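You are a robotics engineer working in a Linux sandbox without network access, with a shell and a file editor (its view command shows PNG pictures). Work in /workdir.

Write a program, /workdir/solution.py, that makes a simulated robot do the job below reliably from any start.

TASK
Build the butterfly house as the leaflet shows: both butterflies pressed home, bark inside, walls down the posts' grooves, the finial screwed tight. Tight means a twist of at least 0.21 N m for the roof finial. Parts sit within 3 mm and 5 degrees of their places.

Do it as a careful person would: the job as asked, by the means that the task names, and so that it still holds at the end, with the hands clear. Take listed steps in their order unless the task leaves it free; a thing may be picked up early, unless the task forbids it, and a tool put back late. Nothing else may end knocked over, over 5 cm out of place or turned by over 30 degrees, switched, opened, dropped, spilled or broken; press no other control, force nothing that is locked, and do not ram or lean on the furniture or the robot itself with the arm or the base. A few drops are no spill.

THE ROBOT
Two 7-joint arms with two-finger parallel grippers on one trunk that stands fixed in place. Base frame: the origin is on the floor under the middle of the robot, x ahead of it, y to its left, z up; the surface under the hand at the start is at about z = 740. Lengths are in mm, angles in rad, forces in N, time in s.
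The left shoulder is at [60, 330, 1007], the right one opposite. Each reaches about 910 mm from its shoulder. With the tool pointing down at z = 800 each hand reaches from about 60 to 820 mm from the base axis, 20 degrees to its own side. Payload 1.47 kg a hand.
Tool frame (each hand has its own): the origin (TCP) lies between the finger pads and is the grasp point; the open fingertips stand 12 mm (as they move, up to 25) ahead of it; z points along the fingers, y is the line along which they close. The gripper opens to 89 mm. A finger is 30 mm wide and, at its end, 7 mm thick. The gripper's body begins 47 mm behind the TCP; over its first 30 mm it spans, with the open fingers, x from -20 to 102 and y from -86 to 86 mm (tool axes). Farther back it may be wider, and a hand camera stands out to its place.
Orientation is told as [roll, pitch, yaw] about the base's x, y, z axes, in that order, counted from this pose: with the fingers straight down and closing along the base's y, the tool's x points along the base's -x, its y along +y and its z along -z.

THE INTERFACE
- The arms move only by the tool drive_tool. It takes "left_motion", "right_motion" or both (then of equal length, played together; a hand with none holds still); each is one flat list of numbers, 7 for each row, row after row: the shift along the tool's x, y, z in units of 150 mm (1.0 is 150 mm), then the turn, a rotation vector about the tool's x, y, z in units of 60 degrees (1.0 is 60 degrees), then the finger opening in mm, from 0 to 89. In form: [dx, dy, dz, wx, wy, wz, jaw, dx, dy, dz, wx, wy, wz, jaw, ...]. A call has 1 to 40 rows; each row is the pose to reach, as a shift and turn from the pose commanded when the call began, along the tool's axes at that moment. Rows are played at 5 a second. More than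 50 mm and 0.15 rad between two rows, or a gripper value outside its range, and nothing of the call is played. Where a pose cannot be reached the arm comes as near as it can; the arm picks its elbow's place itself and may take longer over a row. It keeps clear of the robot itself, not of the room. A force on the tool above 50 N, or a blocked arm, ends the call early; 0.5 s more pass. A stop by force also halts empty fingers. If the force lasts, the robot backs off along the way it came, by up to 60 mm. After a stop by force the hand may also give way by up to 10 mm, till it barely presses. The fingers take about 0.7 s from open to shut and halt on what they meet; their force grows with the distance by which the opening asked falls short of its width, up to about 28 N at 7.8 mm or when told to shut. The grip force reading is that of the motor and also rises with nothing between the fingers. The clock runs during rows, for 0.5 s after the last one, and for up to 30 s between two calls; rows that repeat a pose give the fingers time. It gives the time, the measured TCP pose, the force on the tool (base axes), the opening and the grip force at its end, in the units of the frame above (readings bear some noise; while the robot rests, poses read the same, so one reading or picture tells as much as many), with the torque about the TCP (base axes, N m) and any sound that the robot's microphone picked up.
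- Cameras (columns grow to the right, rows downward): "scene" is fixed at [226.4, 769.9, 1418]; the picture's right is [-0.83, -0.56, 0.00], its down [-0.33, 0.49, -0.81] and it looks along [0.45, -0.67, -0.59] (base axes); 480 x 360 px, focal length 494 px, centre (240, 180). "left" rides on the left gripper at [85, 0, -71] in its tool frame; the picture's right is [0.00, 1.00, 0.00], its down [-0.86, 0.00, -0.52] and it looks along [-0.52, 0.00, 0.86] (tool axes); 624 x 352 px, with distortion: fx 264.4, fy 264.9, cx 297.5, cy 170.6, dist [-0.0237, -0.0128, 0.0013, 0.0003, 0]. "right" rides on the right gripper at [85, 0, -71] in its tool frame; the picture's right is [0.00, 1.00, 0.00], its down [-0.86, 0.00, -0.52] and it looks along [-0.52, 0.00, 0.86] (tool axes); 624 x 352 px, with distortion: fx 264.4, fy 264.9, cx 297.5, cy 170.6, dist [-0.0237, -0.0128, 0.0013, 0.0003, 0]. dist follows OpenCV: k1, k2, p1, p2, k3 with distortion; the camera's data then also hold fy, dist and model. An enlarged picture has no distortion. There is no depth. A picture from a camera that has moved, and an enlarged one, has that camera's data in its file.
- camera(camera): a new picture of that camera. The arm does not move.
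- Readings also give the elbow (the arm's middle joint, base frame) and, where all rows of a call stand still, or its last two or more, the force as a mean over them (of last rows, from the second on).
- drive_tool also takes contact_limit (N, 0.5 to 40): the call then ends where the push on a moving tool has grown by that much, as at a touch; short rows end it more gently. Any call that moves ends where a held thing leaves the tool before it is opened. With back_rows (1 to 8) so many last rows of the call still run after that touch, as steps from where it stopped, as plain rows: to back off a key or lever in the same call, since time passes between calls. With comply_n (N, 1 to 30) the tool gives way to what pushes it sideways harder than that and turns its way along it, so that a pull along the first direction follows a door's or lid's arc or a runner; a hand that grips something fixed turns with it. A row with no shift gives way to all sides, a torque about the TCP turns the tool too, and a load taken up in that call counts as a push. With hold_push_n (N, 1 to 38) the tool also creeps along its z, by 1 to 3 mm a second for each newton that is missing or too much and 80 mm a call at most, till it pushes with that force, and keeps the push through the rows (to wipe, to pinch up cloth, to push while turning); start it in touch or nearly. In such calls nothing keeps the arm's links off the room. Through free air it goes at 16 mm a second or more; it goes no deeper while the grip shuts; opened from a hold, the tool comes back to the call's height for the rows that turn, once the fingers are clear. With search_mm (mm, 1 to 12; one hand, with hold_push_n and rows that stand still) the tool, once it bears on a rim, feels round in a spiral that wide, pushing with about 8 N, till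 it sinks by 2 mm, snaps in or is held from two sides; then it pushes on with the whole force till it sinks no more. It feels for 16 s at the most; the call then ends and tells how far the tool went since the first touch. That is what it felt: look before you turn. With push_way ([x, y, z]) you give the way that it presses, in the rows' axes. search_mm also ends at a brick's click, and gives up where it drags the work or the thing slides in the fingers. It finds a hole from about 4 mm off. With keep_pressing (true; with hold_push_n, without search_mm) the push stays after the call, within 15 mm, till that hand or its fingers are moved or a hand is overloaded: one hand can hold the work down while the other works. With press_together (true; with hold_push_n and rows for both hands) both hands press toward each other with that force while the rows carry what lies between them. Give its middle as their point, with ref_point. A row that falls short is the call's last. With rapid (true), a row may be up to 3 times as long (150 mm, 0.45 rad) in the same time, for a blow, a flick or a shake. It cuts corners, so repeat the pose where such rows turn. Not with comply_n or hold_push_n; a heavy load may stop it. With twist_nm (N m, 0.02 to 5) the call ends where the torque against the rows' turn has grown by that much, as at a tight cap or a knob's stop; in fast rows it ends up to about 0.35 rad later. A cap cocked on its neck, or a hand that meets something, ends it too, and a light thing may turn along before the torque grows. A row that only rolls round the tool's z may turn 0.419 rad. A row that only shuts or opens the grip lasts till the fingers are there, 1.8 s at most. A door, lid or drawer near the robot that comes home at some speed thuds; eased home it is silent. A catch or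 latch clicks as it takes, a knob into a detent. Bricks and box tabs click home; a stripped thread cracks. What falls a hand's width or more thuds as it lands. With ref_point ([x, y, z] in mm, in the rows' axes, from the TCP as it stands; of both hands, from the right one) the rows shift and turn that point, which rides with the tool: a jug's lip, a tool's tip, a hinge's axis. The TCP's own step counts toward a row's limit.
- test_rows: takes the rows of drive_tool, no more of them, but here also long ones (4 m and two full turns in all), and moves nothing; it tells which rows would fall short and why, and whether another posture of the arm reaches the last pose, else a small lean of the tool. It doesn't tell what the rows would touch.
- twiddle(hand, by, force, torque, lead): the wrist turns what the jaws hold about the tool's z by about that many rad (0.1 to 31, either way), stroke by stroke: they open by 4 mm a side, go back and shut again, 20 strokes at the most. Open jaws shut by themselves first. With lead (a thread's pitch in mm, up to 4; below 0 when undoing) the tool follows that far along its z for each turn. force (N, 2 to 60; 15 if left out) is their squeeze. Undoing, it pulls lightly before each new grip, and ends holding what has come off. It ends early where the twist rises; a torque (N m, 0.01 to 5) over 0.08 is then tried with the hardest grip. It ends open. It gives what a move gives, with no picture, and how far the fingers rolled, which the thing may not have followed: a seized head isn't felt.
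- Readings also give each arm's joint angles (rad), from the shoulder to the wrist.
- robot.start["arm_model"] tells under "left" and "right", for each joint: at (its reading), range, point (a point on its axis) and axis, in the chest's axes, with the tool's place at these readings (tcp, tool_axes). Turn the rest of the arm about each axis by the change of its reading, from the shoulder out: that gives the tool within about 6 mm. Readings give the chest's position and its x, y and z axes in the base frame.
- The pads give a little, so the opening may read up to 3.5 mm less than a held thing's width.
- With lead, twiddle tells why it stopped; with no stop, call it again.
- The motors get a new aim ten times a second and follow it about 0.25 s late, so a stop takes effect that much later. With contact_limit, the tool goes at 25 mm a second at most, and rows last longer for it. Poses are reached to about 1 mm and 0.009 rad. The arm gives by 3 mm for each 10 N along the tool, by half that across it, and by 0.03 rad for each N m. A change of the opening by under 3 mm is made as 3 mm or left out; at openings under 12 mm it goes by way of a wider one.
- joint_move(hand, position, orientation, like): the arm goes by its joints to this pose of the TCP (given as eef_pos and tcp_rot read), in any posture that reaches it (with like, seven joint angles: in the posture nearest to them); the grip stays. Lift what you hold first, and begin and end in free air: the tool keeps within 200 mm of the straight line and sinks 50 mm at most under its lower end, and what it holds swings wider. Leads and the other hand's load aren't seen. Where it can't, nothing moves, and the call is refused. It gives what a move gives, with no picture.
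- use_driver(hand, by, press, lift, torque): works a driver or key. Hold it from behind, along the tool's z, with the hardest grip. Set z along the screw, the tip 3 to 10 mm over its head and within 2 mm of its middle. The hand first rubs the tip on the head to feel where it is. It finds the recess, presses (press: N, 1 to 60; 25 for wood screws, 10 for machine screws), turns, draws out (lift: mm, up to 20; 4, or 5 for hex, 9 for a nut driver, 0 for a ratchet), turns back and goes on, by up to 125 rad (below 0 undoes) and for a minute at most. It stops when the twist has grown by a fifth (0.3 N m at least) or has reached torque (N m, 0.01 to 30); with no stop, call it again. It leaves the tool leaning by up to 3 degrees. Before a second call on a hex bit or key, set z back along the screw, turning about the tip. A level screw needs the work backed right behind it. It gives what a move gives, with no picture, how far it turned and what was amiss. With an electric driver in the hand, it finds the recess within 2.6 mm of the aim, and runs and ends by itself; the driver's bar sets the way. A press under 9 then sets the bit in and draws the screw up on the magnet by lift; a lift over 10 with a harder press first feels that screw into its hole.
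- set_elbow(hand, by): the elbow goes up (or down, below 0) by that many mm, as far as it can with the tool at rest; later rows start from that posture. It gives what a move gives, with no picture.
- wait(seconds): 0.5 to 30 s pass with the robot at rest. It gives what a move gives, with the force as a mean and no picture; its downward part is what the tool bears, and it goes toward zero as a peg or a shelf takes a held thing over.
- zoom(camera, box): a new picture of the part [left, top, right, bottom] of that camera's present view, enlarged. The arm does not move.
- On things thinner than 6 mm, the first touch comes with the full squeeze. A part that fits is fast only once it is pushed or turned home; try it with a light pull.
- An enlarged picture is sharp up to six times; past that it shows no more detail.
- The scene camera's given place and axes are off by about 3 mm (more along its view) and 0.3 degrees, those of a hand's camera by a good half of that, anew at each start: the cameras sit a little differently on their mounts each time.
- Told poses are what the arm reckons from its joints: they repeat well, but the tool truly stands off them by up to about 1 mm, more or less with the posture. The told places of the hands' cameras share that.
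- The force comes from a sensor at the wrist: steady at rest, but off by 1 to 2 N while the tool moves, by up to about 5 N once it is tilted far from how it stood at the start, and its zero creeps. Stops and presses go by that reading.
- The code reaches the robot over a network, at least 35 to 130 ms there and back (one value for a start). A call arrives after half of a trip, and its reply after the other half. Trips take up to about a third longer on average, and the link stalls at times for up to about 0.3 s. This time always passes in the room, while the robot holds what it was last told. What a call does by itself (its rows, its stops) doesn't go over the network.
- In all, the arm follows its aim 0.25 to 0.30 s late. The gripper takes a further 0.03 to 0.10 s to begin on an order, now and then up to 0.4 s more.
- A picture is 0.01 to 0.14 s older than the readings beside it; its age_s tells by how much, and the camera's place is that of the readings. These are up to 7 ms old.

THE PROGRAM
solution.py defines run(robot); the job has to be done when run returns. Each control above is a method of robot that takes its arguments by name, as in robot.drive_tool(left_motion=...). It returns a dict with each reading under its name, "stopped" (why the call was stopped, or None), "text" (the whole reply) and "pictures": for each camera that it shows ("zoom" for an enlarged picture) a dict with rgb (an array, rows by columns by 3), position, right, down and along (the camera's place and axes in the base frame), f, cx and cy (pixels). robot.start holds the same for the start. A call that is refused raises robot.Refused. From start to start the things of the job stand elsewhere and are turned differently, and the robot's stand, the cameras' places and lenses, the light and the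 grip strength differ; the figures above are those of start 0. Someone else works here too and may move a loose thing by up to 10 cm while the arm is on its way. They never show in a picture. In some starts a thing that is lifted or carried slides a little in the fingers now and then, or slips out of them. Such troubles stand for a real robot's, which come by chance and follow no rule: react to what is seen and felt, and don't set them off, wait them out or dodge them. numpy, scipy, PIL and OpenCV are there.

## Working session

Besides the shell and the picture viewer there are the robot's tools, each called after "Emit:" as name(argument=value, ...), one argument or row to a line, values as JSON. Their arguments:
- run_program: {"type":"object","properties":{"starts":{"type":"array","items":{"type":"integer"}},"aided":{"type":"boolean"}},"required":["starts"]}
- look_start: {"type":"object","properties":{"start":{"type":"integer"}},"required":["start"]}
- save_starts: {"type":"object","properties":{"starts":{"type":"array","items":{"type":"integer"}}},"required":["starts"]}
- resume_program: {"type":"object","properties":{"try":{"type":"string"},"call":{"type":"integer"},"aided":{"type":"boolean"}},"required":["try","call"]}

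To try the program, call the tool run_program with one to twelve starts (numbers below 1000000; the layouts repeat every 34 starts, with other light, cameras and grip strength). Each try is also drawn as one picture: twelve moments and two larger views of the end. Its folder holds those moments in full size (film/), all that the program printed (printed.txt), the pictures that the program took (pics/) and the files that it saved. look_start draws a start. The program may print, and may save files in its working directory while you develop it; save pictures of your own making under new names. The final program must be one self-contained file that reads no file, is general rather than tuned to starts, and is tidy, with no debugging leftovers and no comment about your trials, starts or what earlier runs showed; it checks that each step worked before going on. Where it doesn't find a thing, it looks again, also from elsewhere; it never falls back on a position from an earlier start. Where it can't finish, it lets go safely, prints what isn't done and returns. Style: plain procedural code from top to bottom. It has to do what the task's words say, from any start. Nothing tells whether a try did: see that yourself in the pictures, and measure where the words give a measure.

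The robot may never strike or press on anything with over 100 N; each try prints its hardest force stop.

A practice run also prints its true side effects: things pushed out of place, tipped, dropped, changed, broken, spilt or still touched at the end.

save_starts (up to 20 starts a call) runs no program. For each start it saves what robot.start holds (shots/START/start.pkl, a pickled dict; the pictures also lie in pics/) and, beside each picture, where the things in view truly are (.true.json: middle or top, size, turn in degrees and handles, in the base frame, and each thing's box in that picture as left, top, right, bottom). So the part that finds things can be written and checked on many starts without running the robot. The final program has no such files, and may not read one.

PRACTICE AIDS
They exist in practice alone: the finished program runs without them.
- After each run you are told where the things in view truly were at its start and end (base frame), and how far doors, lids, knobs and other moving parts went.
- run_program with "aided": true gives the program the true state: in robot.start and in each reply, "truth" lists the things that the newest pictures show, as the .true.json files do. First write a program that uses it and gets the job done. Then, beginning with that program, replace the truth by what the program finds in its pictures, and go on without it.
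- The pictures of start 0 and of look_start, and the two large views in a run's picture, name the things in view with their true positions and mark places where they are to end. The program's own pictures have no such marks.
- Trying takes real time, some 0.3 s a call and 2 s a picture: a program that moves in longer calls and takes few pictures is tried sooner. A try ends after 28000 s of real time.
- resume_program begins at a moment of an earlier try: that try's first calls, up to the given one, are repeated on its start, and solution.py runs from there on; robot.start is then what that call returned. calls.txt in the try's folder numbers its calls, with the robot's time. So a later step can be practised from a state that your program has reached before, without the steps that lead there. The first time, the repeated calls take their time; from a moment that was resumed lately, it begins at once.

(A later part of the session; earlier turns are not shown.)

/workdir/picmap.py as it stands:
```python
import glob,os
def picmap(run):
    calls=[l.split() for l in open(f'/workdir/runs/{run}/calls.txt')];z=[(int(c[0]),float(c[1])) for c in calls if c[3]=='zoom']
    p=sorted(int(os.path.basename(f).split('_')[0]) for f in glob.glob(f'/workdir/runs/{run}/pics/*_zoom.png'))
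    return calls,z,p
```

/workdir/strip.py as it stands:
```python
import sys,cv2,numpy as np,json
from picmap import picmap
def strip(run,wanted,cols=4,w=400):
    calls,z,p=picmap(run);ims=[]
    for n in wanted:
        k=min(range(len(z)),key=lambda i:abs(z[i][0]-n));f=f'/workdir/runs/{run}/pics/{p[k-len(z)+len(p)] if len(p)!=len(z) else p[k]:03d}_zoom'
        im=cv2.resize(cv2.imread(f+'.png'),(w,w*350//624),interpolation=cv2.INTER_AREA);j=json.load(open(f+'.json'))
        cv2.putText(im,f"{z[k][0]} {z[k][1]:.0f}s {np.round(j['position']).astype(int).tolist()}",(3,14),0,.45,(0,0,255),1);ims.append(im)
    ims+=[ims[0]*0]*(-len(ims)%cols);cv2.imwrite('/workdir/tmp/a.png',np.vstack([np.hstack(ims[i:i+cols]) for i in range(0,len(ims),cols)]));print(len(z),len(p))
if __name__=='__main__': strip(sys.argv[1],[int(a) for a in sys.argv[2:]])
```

View /workdir/tmp/a.png

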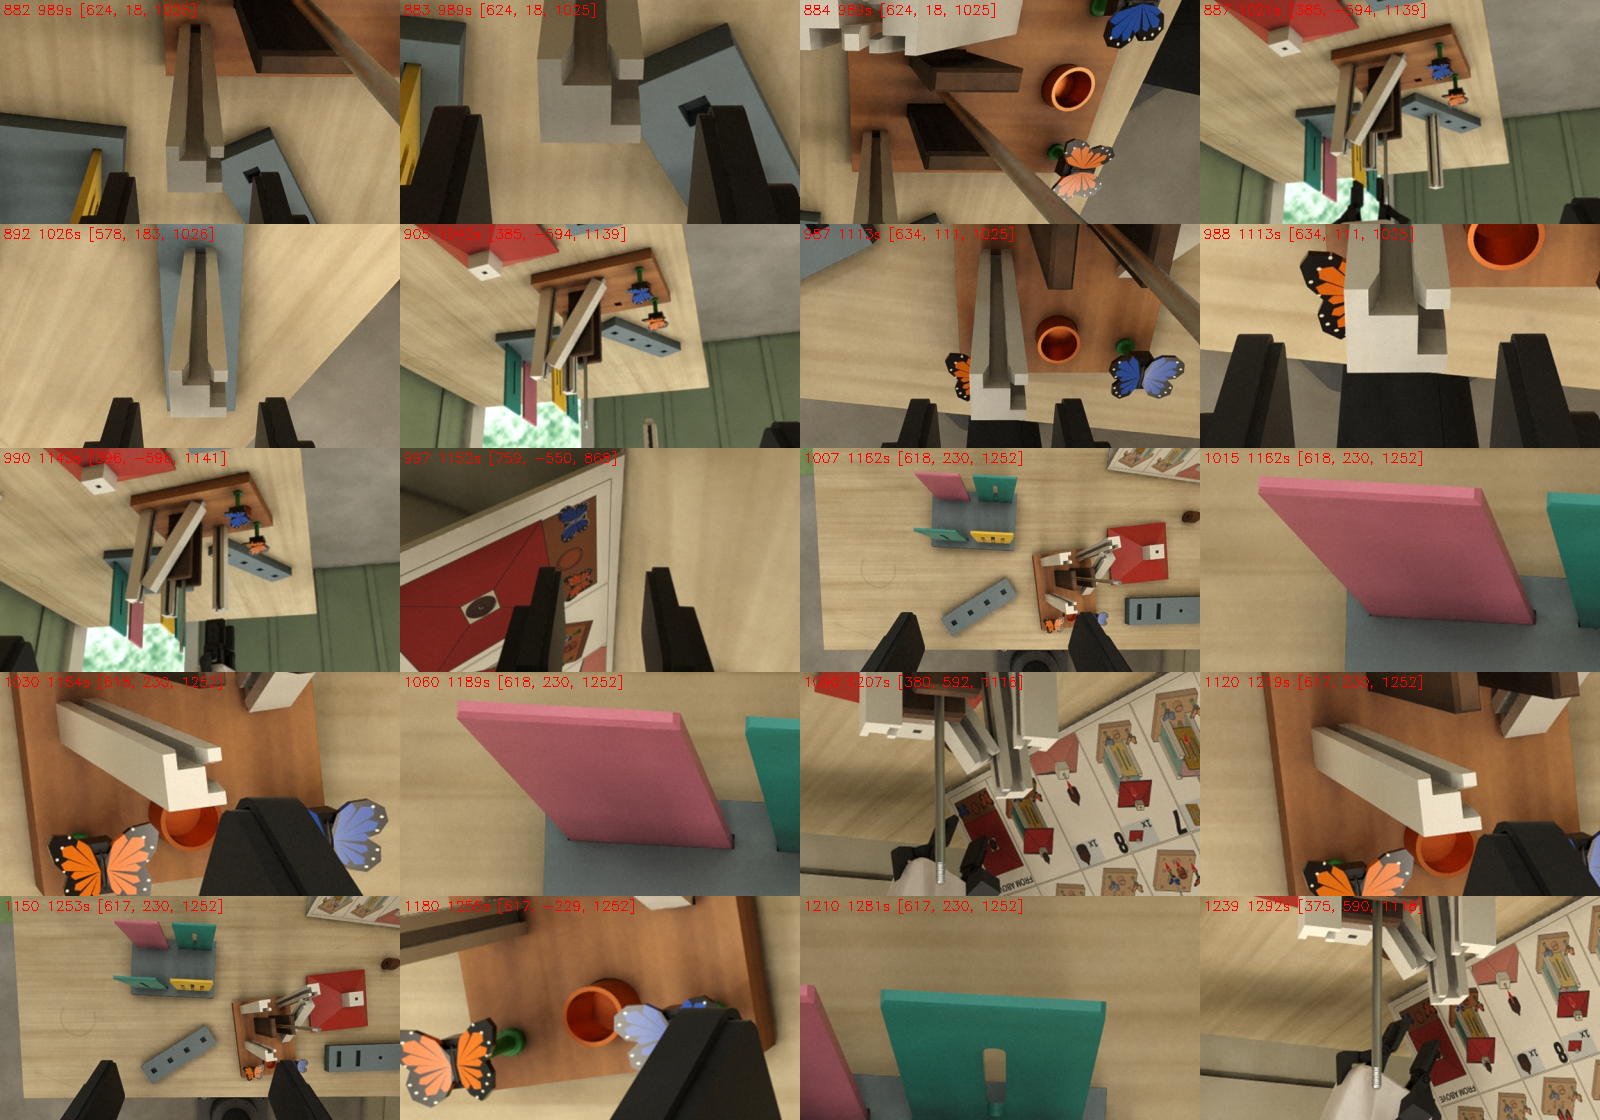

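```bash
cd /workdir && python strip.py 038_start88 1280 1320 1360 1400 1440 1480 1520 1560 1600 1640 1680 1720 1760 1800 1840 1870 1900 1920 1940 1960; ls runs/038_start88/film; grep -v zoom runs/038_start88/calls.txt | sed -n '/^1[0-9][0-9][0-9] /p' | awk '{printf "%s:%s ",$1,$4} END{print ""}' | cut -c1-6000
```

```text
1079 1079
00_0s.png
01_76s.png
02_112s.png
03_181s.png
04_281s.png
05_437s.png
06_598s.png
07_821s.png
08_1020s.png
09_1270s.png
10_1485s.png
11_1838s.png
1001:drive_tool 1002:drive_tool 1003:joint_move 1004:joint_move 1005:joint_move 1006:wait 1039:joint_move 1040:drive_tool 1041:joint_move 1042:wait 1047:drive_tool 1048:joint_move 1049:joint_move 1050:joint_move 1051:wait 1084:joint_move 1085:drive_tool 1086:joint_move 1087:wait 1092:drive_tool 1093:joint_move 1094:joint_move 1095:joint_move 1096:joint_move 1097:wait 1130:joint_move 1131:drive_tool 1132:joint_move 1133:joint_move 1134:wait 1139:drive_tool 1140:wait 1141:drive_tool 1142:drive_tool 1143:drive_tool 1144:drive_tool 1145:joint_move 1146:joint_move 1147:joint_move 1148:joint_move 1149:wait 1182:joint_move 1183:drive_tool 1184:joint_move 1185:wait 1190:drive_tool 1191:wait 1192:drive_tool 1193:drive_tool 1194:drive_tool 1195:drive_tool 1196:joint_move 1197:joint_move 1198:wait 1231:joint_move 1232:drive_tool 1233:joint_move 1234:joint_move 1235:wait 1240:drive_tool 1241:wait 1242:drive_tool 1243:drive_tool 1244:drive_tool 1245:drive_tool 1246:joint_move 1247:joint_move 1248:joint_move 1249:joint_move 1250:wait 1283:joint_move 1284:drive_tool 1285:joint_move 1286:wait 1291:drive_tool 1292:wait 1293:drive_tool 1294:drive_tool 1295:drive_tool 1296:drive_tool 1297:joint_move 1298:joint_move 1299:wait 1348:joint_move 1349:joint_move 1350:wait 1357:joint_move 1358:drive_tool 1359:joint_move 1360:wait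 1362:drive_tool 1363:wait 1365:drive_tool 1366:wait 1371:drive_tool 1372:wait 1373:drive_tool 1374:drive_tool 1375:drive_tool 1376:wait 1379:drive_tool 1380:wait 1382:drive_tool 1383:wait 1386:drive_tool 1387:drive_tool 1388:drive_tool 1389:wait 1392:drive_tool 1393:joint_move 1394:joint_move 1395:joint_move 1396:wait 1400:joint_move 1401:wait 1403:drive_tool 1404:wait 1409:drive_tool 1410:wait 1411:drive_tool 1412:drive_tool 1413:wait 1414:drive_tool 1415:drive_tool 1416:wait 1420:joint_move 1421:drive_tool 1422:joint_move 1423:drive_tool 1424:drive_tool 1425:drive_tool 1426:joint_move 1427:wait 1431:joint_move 1432:drive_tool 1433:joint_move 1434:joint_move 1435:wait 1440:drive_tool 1441:joint_move 1442:wait 1447:drive_tool 1448:joint_move 1449:joint_move 1450:wait 1481:joint_move 1482:drive_tool 1483:joint_move 1484:wait 1489:drive_tool 1490:joint_move 1491:joint_move 1492:wait 1497:drive_tool 1498:joint_move 1499:joint_move 1500:joint_move 1501:wait 1532:joint_move 1533:drive_tool 1534:joint_move 1535:wait 1540:drive_tool 1541:joint_move 1542:joint_move 1543:wait 1574:joint_move 1575:drive_tool 1576:joint_move 1577:drive_tool 1578:wait 1581:drive_tool 1582:wait 1583:drive_tool 1584:drive_tool 1585:drive_tool 1586:drive_tool 1587:drive_tool 1588:joint_move 1589:joint_move 1590:joint_move 1591:wait 1622:joint_move 1623:drive_tool 1624:joint_move 1625:wait 1628:drive_tool 1629:wait 1630:drive_tool 1631:drive_tool 1632:drive_tool 1633:drive_tool 1634:drive_tool 1635:joint_move 1636:joint_move 1637:joint_move 1638:wait 1669:joint_move 1670:drive_tool 1671:joint_move 1672:wait 1677:drive_tool 1678:wait 1679:drive_tool 1680:drive_tool 1681:drive_tool 1682:drive_tool 1683:joint_move 1684:joint_move 1685:wait 1716:joint_move 1717:drive_tool 1718:joint_move 1719:joint_move 1720:wait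 1725:drive_tool 1726:wait 1727:drive_tool 1728:drive_tool 1729:drive_tool 1730:drive_tool 1731:joint_move 1732:joint_move 1733:joint_move 1734:wait 1765:joint_move 1766:drive_tool 1767:joint_move 1768:wait 1773:drive_tool 1774:joint_move 1775:joint_move 1776:wait 1809:joint_move 1810:drive_tool 1811:joint_move 1812:wait 1817:drive_tool 1818:joint_move 1819:joint_move 1820:joint_move 1821:wait 1852:joint_move 1853:drive_tool 1854:joint_move 1855:wait 1860:drive_tool 1861:joint_move 1862:joint_move 1863:joint_move 1864:wait 1895:joint_move 1896:drive_tool 1897:joint_move 1898:drive_tool 1899:wait 1902:drive_tool 1903:wait 1904:drive_tool 1905:drive_tool 1906:drive_tool 1907:drive_tool 1908:drive_tool 1909:joint_move 1910:joint_move 1911:wait 1942:joint_move 1943:drive_tool 1944:joint_move 1945:drive_tool 1946:wait 1949:joint_move 1950:drive_tool 1951:drive_tool 1952:joint_move 1953:joint_move 1954:drive_tool 1955:wait 1960:joint_move 1961:joint_move 
```

View /workdir/tmp/a.png

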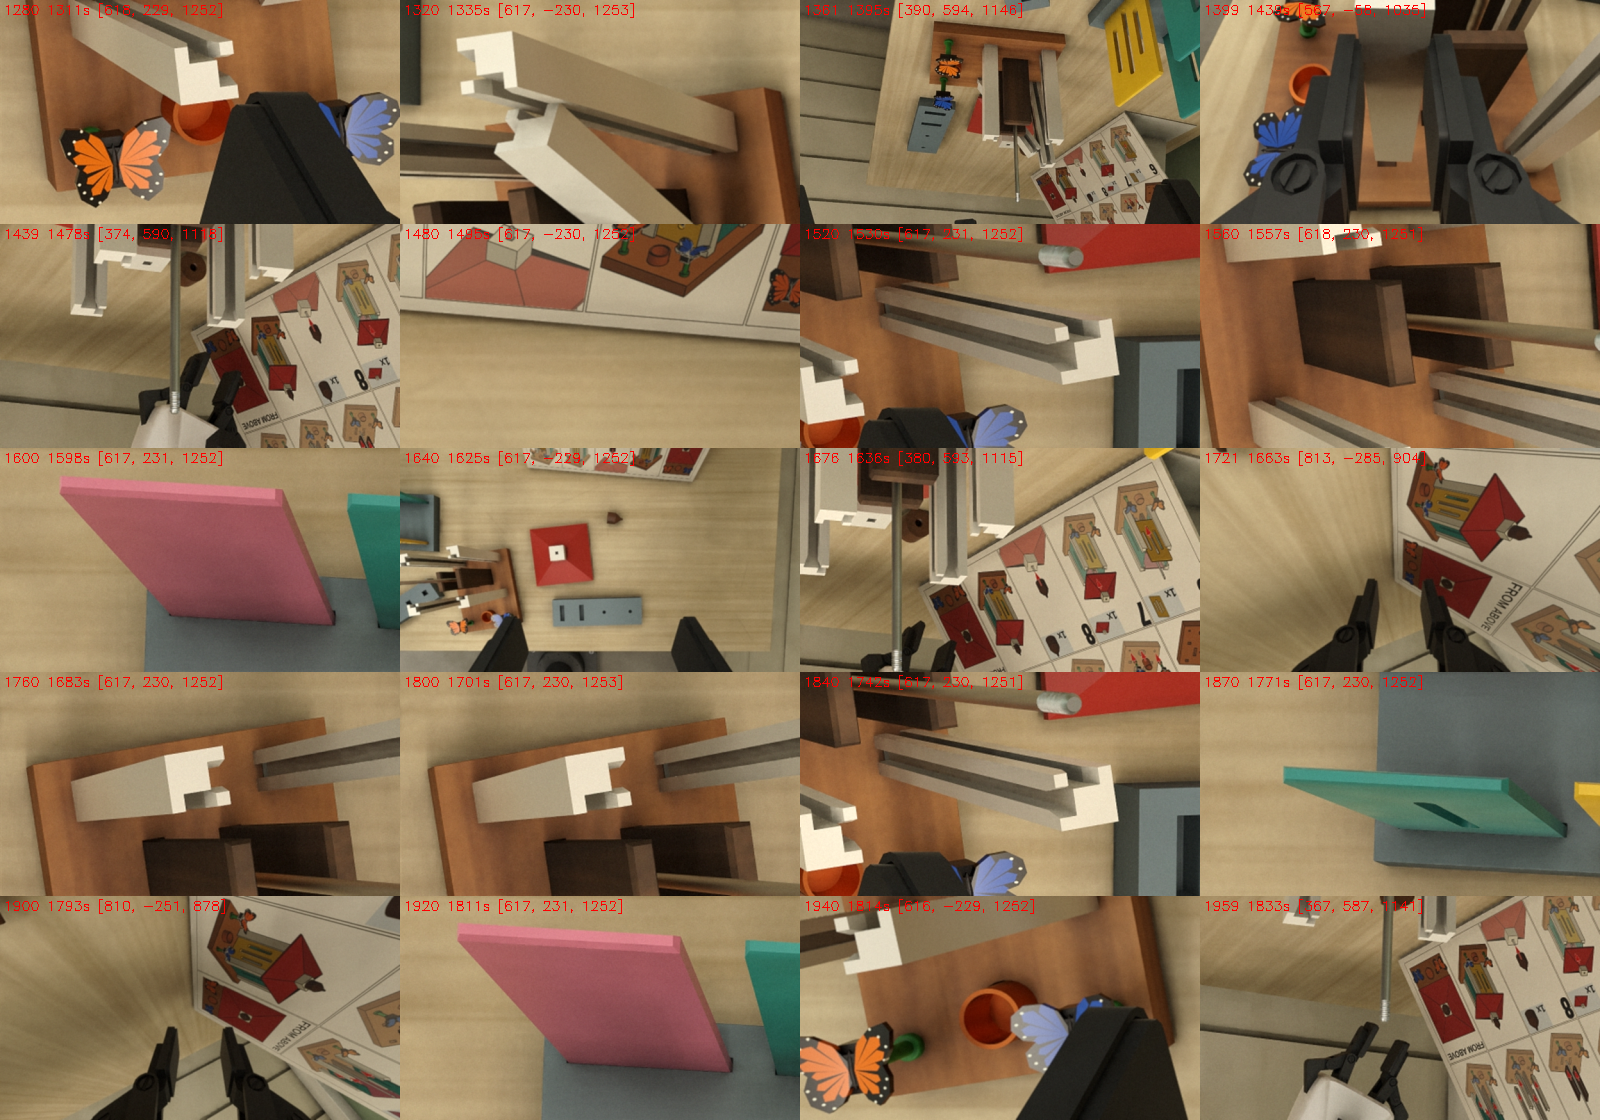

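View /workdir/runs/038_start88/film.png

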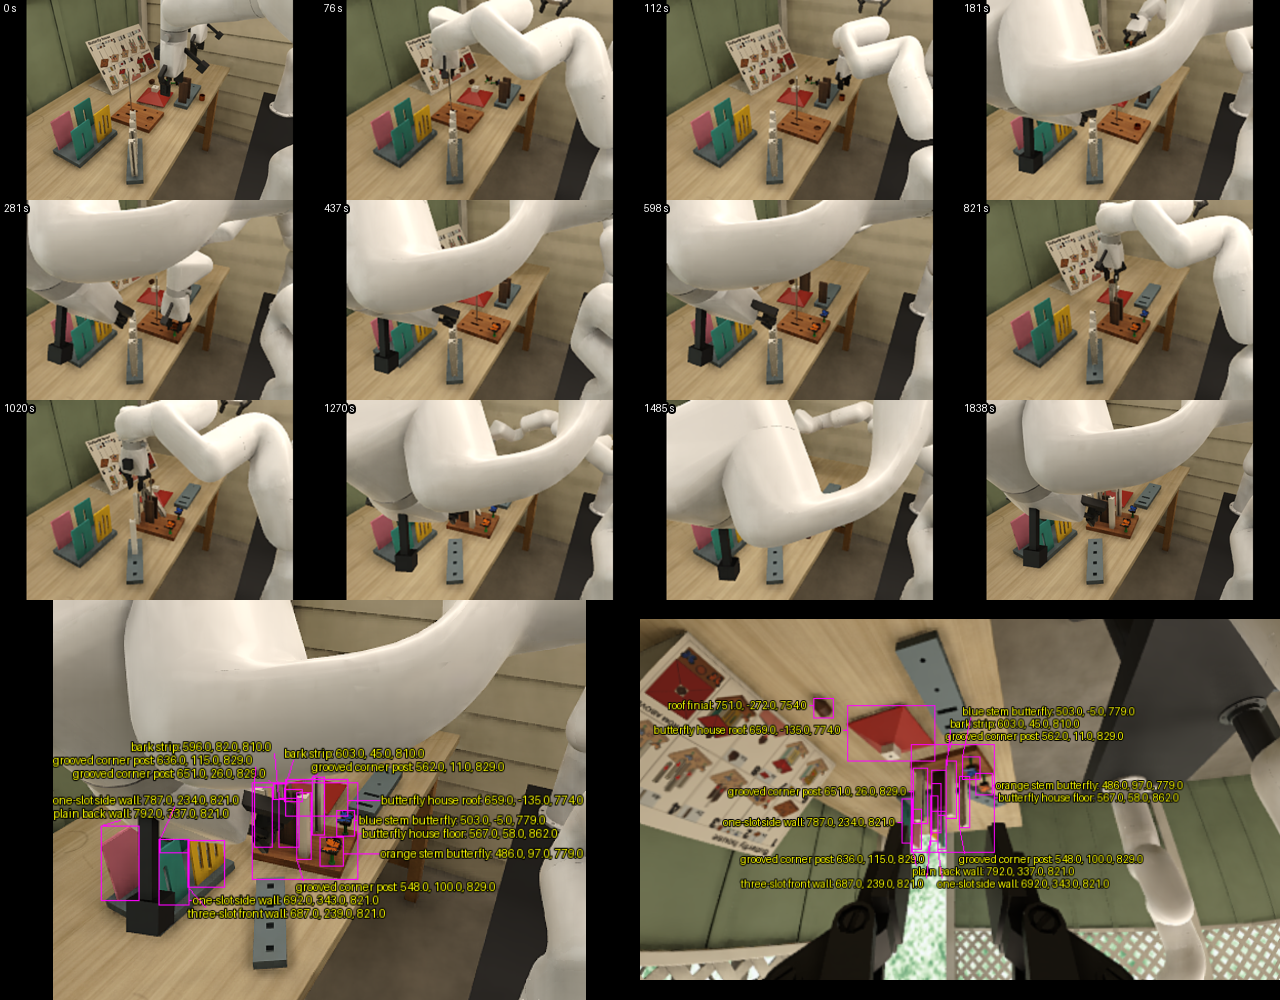

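```bash
cd /workdir && cat src/h_build.py
```

```text
# ---------------------------------------------------------------- the job

PITCH = 1.0
THREAD = 6.0
TIGHT = 0.24
TORQUES = (0.3, 0.35, 0.4)
# How far aside, above and askew a part may be in its seat before it is sent home.
LEEWAY = {**dict.fromkeys(WALLS, (5, 125, 4)), "finial": (5, 14, 8), "roof": (4, 4.5, 4), "bark": (9, 4.5, 10)}


def open_seats(step, floor):
    return [seat for seat in step if not any(t["done"] and norm((t["seat"] - seat[1])[:3, 3]) < 8 for t in members(floor))]


def is_over(thing, seat, floor):
    """Whether a part is in this seat of the floor, though it may still have to be sent home."""
    kind, middle = thing["kind"], SHAPES[thing["kind"]]["middle"]
    if thing["base"] is not floor or kind != seat[0]:
        return False
    home = alike(kind, seat[1], thing["seat"])
    x, y, z = at(thing["seat"], middle) - at(home, middle)
    aside, above, angle = LEEWAY.get(kind, (2.5, 4.5, 4))
    return np.hypot(x, y) < aside and z < above and apart(home, thing["seat"])[1] < angle


def note_done(thing, seat, floor):
    seat_in(thing, floor, floor["pose"] @ alike(seat[0], seat[1], inv(floor["pose"]) @ thing["pose"]))
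    thing["done"] = True


def next_route(seats, floor):
    """The part to move next, its seat, its route and the effort. Easy routes come first, and the far posts."""
    held = [t for t in NOW["things"] if t["held"]]
    if all(seat[0] == "post" for seat in seats):
        seats = sorted(seats, key=lambda seat: -sum(norm((t["pose"] - floor["pose"] @ seat[1])[:3, 3])
                                                    for t in things_of("post") if not t["done"] and t["pose"] is not None))
    for effort in range(4):
        for seat in seats:
            routes = [(thing, seat, route(thing, goal_for(seat, floor), effort), effort) for thing in held or things_of(seat[0])
                      if thing["kind"] == seat[0] and not thing["done"] and thing["pose"] is not None
                      and is_free(thing, floor["pose"] @ seat[1], floor)]
            routes = [r for r in routes if r[2]]
            if routes:
                return min(routes, key=lambda r: sum(map(cost, r[2])))
    return None


def in_the_way(floor, T):
    """The small parts that lie where the floor would."""
    return [t for t in obstacles(floor) if t["kind"] in SMALL and t["base"] is None
            and clearance(placed(t["pose"], part_balls(t["kind"])), [dict(floor, pose=T)], 20.0, -np.inf) < 14]


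def move_aside(thing, reserved):
    """The best move that puts a part out of the way, if it can be so that it is ready for its last move."""
    last = [(hand, grasp) for hand in HANDS for grasp in grasps(thing["kind"]) if will_do(thing["kind"], grasp)]
    places = standing_places(thing, reserved)
    ready = [place for place in places if any(way_at(thing, place, *hold) for hold in last)]
    return min(moves_to(thing, ready) or moves_to(thing, places + lying_places(thing, reserved)), key=cost, default=None)


def is_aslant(pick):
    """Whether the rod is gripped so much aslant that the floor may swing in the fingers."""
    return pick["grasp"]["lean"] > 20


def rehearse(floor, T):
    """Plans the job with the floor at this pose. Returns how many seats would stay open, and the moves that lay it there."""
    saved, moves, missed = [dict(t) for t in NOW["things"]], [], 0
    for thing in in_the_way(floor, T) + [floor] if T is not floor["pose"] else ():
        if thing is floor:
            ranked = sorted(moves_to(floor, [spot("floor", T, None, 0)]), key=lambda move: (is_aslant(move[0]), cost(move)))
            move = next((move for move in ranked[:6] if can_carry(floor, *move)), None)
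        else:
            move = move_aside(thing, dict(floor, pose=T))
        if move is None:
            missed = np.inf
            break
        moves.append((thing, *move))
        seat_in(thing, move[1]["place"]["base"], move[1]["pose"])
    for step in STEPS if not missed else ():
        while found := next_route(open_seats(step, floor), floor):
            set_pose(found[0], T @ found[1][1])
            note_done(*found[:2], floor)
            missed += 0.2 * max(0, found[3] - 1)
            missed += found[0]["kind"] in BUTTERFLIES and not ways_to_press(found[0], found[0]["pose"])
        missed += len(open_seats(step, floor))
    for thing, state in zip(NOW["things"], saved):
        thing.update(state)
    return missed, moves


def floor_spots(floor):
    """Spots for the floor, those first at which both hands can work well."""
    outline = np.array([(x, y, 12, 0) for x in range(-72, 73, 9) for y in range(-132, 67, 9)
                        if abs(x) == 72 or y in (-132, 66) or x % 36 == (y + 105) % 36 == 0], float)
    grid = np.array(list(itertools.product(range(490, 620, 10), range(-200, 221, 15), range(-180, 180, 10))))
    poses = np.array([yawed(yaw, (x, y, TABLE)) for x, y, yaw in grid])
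    balls, others = placed(poses, outline), obstacles(floor, *members(floor))
    room = clearance(balls, [t for t in others if t["kind"] not in SMALL], 70.0, -np.inf)
    costs = np.abs(grid[:, 0] - 530) / 25 + np.abs(np.abs(grid[:, 2]) - 90) / 20 + 60 / room.clip(1) \
        + norm(poses[:, :3, 3] - floor["pose"][:3, 3]) / 150 + norm(poses[:, :3, 0] - floor["pose"][:3, 0]) / 3
    for thing in others:
        if thing["kind"] in SMALL:
            costs += 1.5 * (clearance(balls, [thing], 20.0, -np.inf) < 15)
    costs[(room < 10) | (balls[..., 0].min(1) < 410)] = np.inf
    while np.isfinite(costs.min()):
        best = poses[costs.argmin()]
        yield best
        costs[(norm(poses[:, :3, 3] - best[:3, 3]) < 35) & (poses[:, :3, 0] @ best[:3, 0] > 0.93)] = np.inf


def site_floor(floor):
    """Lays the floor where the hands can reach all of the house."""
    least, plan = np.inf, []
    for T in [floor["pose"]] * at_rest(floor)[1] + list(itertools.islice(floor_spots(floor), 12)):
        if least > 0.1 and not things_of("roof")[0]["done"]:
            missed, moves = rehearse(floor, T)
            missed += 0.5 * (T[0, 3] > 595 and not members(floor)) + (0.05 + 0.1 * is_aslant(moves[-1][1]) if moves else 0)
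            if missed < least:
                least, plan = missed, moves
    for thing, pick, drop in plan:
        if not take(thing, pick, drop["pose"][:3, 3]):
            return
        let_go(thing, drop["place"]["base"], carry(thing, drop))
        if apart(thing["pose"], drop["pose"])[0] > 12:
            return
    if least < 1 or not plan:
        NOW["site"] = floor["pose"]


def hold_down(hand, floor):
    """Holds the house still for the other hand, by pressing on its roof from the side with the shut fingertips."""
    others = obstacles() + arm_things(OTHER[hand]) + [dict(kind="whirl", pose=tool(OTHER[hand]))]
    ways = []
    for face, skew, lean, roll in itertools.product(range(0, 360, 90), (-30, 0, 30), (75, 85), (0, 90, 270)):
        T = floor["pose"] @ yawed(face) @ leaning((-56, 0, 206), skew, lean, roll) @ pose((0, 0, -tip_reach(0)))
        path = [T, T @ pose((0, 0, -BACK_OFF)), shifted(T, -14 * Z)]
        room = clearance(placed(np.array(path[:2]), gripper_balls(0)), others, 10.0).min()
        arm = reach(hand, path, others) if room > 2 else None
        if arm:
            ways.append((arm[1] + abs(skew) / 30 + 6 / room + norm(arm[0][1] - reading(hand, "joint angles")) / 3, path, arm[0]))
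    if not ways:
        raise Trouble("the house cannot be held")
    _, (T, back, _), arm = min(ways, key=lambda way: way[0])
    set_gap(hand, 0)
    travel(hand, arm[1])
    steer(hand, T, contact_limit=5)
    steer(hand, shifted(T, -22 * Z), speed=10, contact_limit=3)
    play(hand, [NOW["aim"][hand]] * 10, hold_push_n=14, push_way=(-tool(hand)[2, :3]).tolist(), keep_pressing=True)
    return T, back


def turn_finial(thing, by, torque):
    """Turns the finial down the rod, stroke by stroke. Tells whether it met resistance."""
    hand = thing["held"]
    reply = order("twiddle", hand=hand, by=by, lead=PITCH, force=15, torque=torque)
    NOW["aim"][hand], NOW["gap"][hand] = tool(hand), thing["grasp"]["open"]
    thing["sunk"] += reply["fingers rolled"] / (2 * np.pi) * PITCH
    return bool(reply["stopped"])


def twist_taken(thing):
    """The twist that the finial takes from the hardest grip."""
    hand, twists = thing["held"], [0]
    start = NOW["aim"][hand]
    rest()
    slack = reading(hand, "moment")[2]
    set_gap(hand, 0)
    for turn in (4, 8, 12) if holds(hand, thing["grasp"]["width"]) else ():
        play(hand, [start @ yawed(turn)])
        twists.append(reading(hand, "moment")[2] - slack)
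    set_gap(hand, thing["grasp"]["open"])
    glide(hand, start)
    return max(twists)


def screw_on(thing, floor, home):
    """Screws the gripped finial tight and lets go. Its first turns centre the house, which is then held still."""
    helper, way_back = OTHER[thing["held"]], ()
    if thing["sunk"] < 1:
        turn_finial(thing, 12, TORQUES[0])
    with contextlib.suppress(Trouble):
        way_back = hold_down(helper, floor)
    for torque in TORQUES:
        while thing["sunk"] < THREAD + 3 and not turn_finial(thing, 14, torque):
            pass
        thing["done"] = thing["sunk"] > THREAD - 2.5 and twist_taken(thing) > TIGHT
        if thing["done"]:
            break
    for T in way_back:
        steer(helper, T, speed=60)
    let_go(thing, floor, home)
    if not thing["done"]:
        thing["sunk"] = min(thing["sunk"], THREAD)
        raise Trouble("the finial is not tight")


def doubt_bark():
    """Has the bark looked at once more, before the roof hides it."""
    for thing in things_of("bark"):
        thing["done"] = False


def send_home(thing, seat, floor):
    """Presses a part that is in its seat all the way down."""
    kind, home = thing["kind"], floor["pose"] @ alike(seat[0], seat[1], thing["seat"])
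    if kind == "finial":
        way = cheapest(way_at(thing, present_spot(thing), hand, grasp)
                       for hand in HANDS for grasp in grasps(kind) if will_do(kind, grasp))
        if way is None or not grip(thing, way, home[:3, 3]):
            raise Trouble("the finial could not be gripped on its rod")
        screw_on(thing, floor, floor["pose"] @ seat[1])
    elif kind in BUTTERFLIES:
        if push_home(thing, home, 44) > 1.5 and "snap" not in NOW["heard"]:
            raise Trouble(f"the {kind} did not snap in")
    elif kind in WALLS and (thing["pose"] - home)[2, 3] > 2.5:
        if push_home(thing, home, 15) > 2.5:
            raise Trouble(f"the {kind} sticks in its grooves")
    elif kind == "post" and thing["was"] is not None:
        if not is_as_noted(thing, look_closely(thing, look_down(floor))):
            return
    elif kind == "bark":
        thing["leans"] = leans(thing, seat[1])
        if thing["leans"] and thing["drags"] < 6 and (way := way_to_right(thing, floor["pose"] @ seat[1])):
            return set_upright(thing, way)
    note_done(thing, seat, floor)
    if kind == "front wall":
        doubt_bark()


def get_unstuck(seats):
    """Where no part has a route, one is dragged free. Else the floor's site is doubted, and then the parts' places."""
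    loose = [t for t in things_of(*(seat[0] for seat in seats))
             if t["pose"] is not None and not t["base"] and not any(map(load, HANDS))]
    for thing in loose:
        if thing["drags"] < 6 and (way := way_to_drag(thing)):
            return drag(thing, way)
    NOW.pop("site")
    for thing in NOW["things"]:
        thing["failed"] = ()
    for thing in loose:
        thing["stranded"] += 1
        if thing["stranded"] % 3 == 0:
            lose(thing)
    raise Trouble("no part can be brought to its seat")


def make_move(seats, floor):
    """Takes one part one move nearer to its seat."""
    for thing, seat in itertools.product(members(floor), seats):
        if not thing["done"] and is_over(thing, seat, floor):
            return send_home(thing, seat, floor)
    found = next_route(seats, floor)
    if found is None:
        return get_unstuck(seats)
    thing, _, ((pick, drop), *later), _ = found
    if thing["held"]:
        park(OTHER[thing["held"]], drop["pose"][:3, 3])
    elif not take(thing, pick, drop["pose"][:3, 3] + drop["place"]["sunk"] * Z):
        return
    if drop is ANYWHERE:
        return put_down(thing)
    if later and "arm" in later[0][0]["place"]:
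        return hand_over(thing, drop, later[0][0])
    T = carry(thing, drop)
    if not later and thing["kind"] == "finial":
        thing["sunk"] = 0
        return screw_on(thing, floor, T)
    thing["done"] = not later and thing["kind"] in BUTTERFLIES and "snap" in NOW["heard"]
    let_go(thing, drop["place"]["base"], T)


def work_on(seats, floor, troubles):
    """Makes the next move, after clearing up what the last troubles have left."""
    for thing in filter(None, map(load, HANDS)):
        check_grip(thing)
        if troubles and not lost():
            look_at_held(thing)
            note_failure(thing, thing["held"], thing["grasp"])
    if (troubles or lost()) and not look_for_lost() and any(t["kind"] in ("floor", *(s[0] for s in seats)) for t in lost()):
        NOW["vain searches"] += 1
        raise Trouble("not found: " + ", ".join(t["kind"] for t in lost()))
    if troubles and seats[0][0] == "roof" and not (things_of("roof")[0]["held"] or things_of("roof")[0]["base"]):
        return doubt_bark()
    sited = "site" in NOW and apart(NOW["site"], floor["pose"])[0] < 15
    for thing in filter(None, map(load, HANDS)):
        if "site" not in NOW or troubles > 3:
            return put_down(thing)
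    if sited or any(map(load, HANDS)):
        make_move(seats, floor)
    else:
        site_floor(floor)


def build():
    """Works through the leaflet, for as long as it gets on."""
    floor, troubles, idle, most = things_of("floor")[0], 0, 0, 0
    while idle < 24 and NOW["vain searches"] < 5:
        seats = next(filter(None, (open_seats(step, floor) for step in STEPS)), None)
        if seats is None:
            break
        try:
            work_on(seats, floor, troubles)
            troubles = 0
        except Exception as trouble:
            print(f"{trouble}; trying again")
            troubles += 1
        done = sum(t["done"] for t in NOW["things"])
        idle, most = (idle + 1) * (done <= most), max(done, most)


def begin(robot):
    NOW.clear()
    NOW.update(robot=robot, read=dict(robot.start), things=[], heard="", wood={}, gauged=set(),
               **{"at rest": True, "vain searches": 0})
    NOW.update(aim={hand: tool(hand) for hand in HANDS}, gap=dict.fromkeys(HANDS, 89), mount=dict.fromkeys(HANDS, np.zeros(3)))
    add_thing("leaflet", pose((LEAFLET, 0, TABLE)))
    add_thing("floor")
    for kind, stock in STOCK.items():
        rack = add_thing(kind)
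        for part, (_, seat) in zip(stock, SEATS[kind]):
            add_thing(part, None, rack, seat)
    for kind in ("roof", *BUTTERFLIES, "cup", "finial"):
        add_thing(kind)


def run(robot):
    begin(robot)
    build()
    for thing in filter(None, map(load, HANDS)):
        with contextlib.suppress(Trouble):
            put_down(thing)
    for hand in HANDS:
        with contextlib.suppress(Trouble):
            rise(hand)
            park(hand)
    missing = [seat[0] for step in STEPS for seat in open_seats(step, things_of("floor")[0])]
    missing += ["bark upright" for thing in things_of("bark") if thing.get("leans")]
    print("Not done: " + ", ".join(missing) if missing else "The butterfly house is built.")
```

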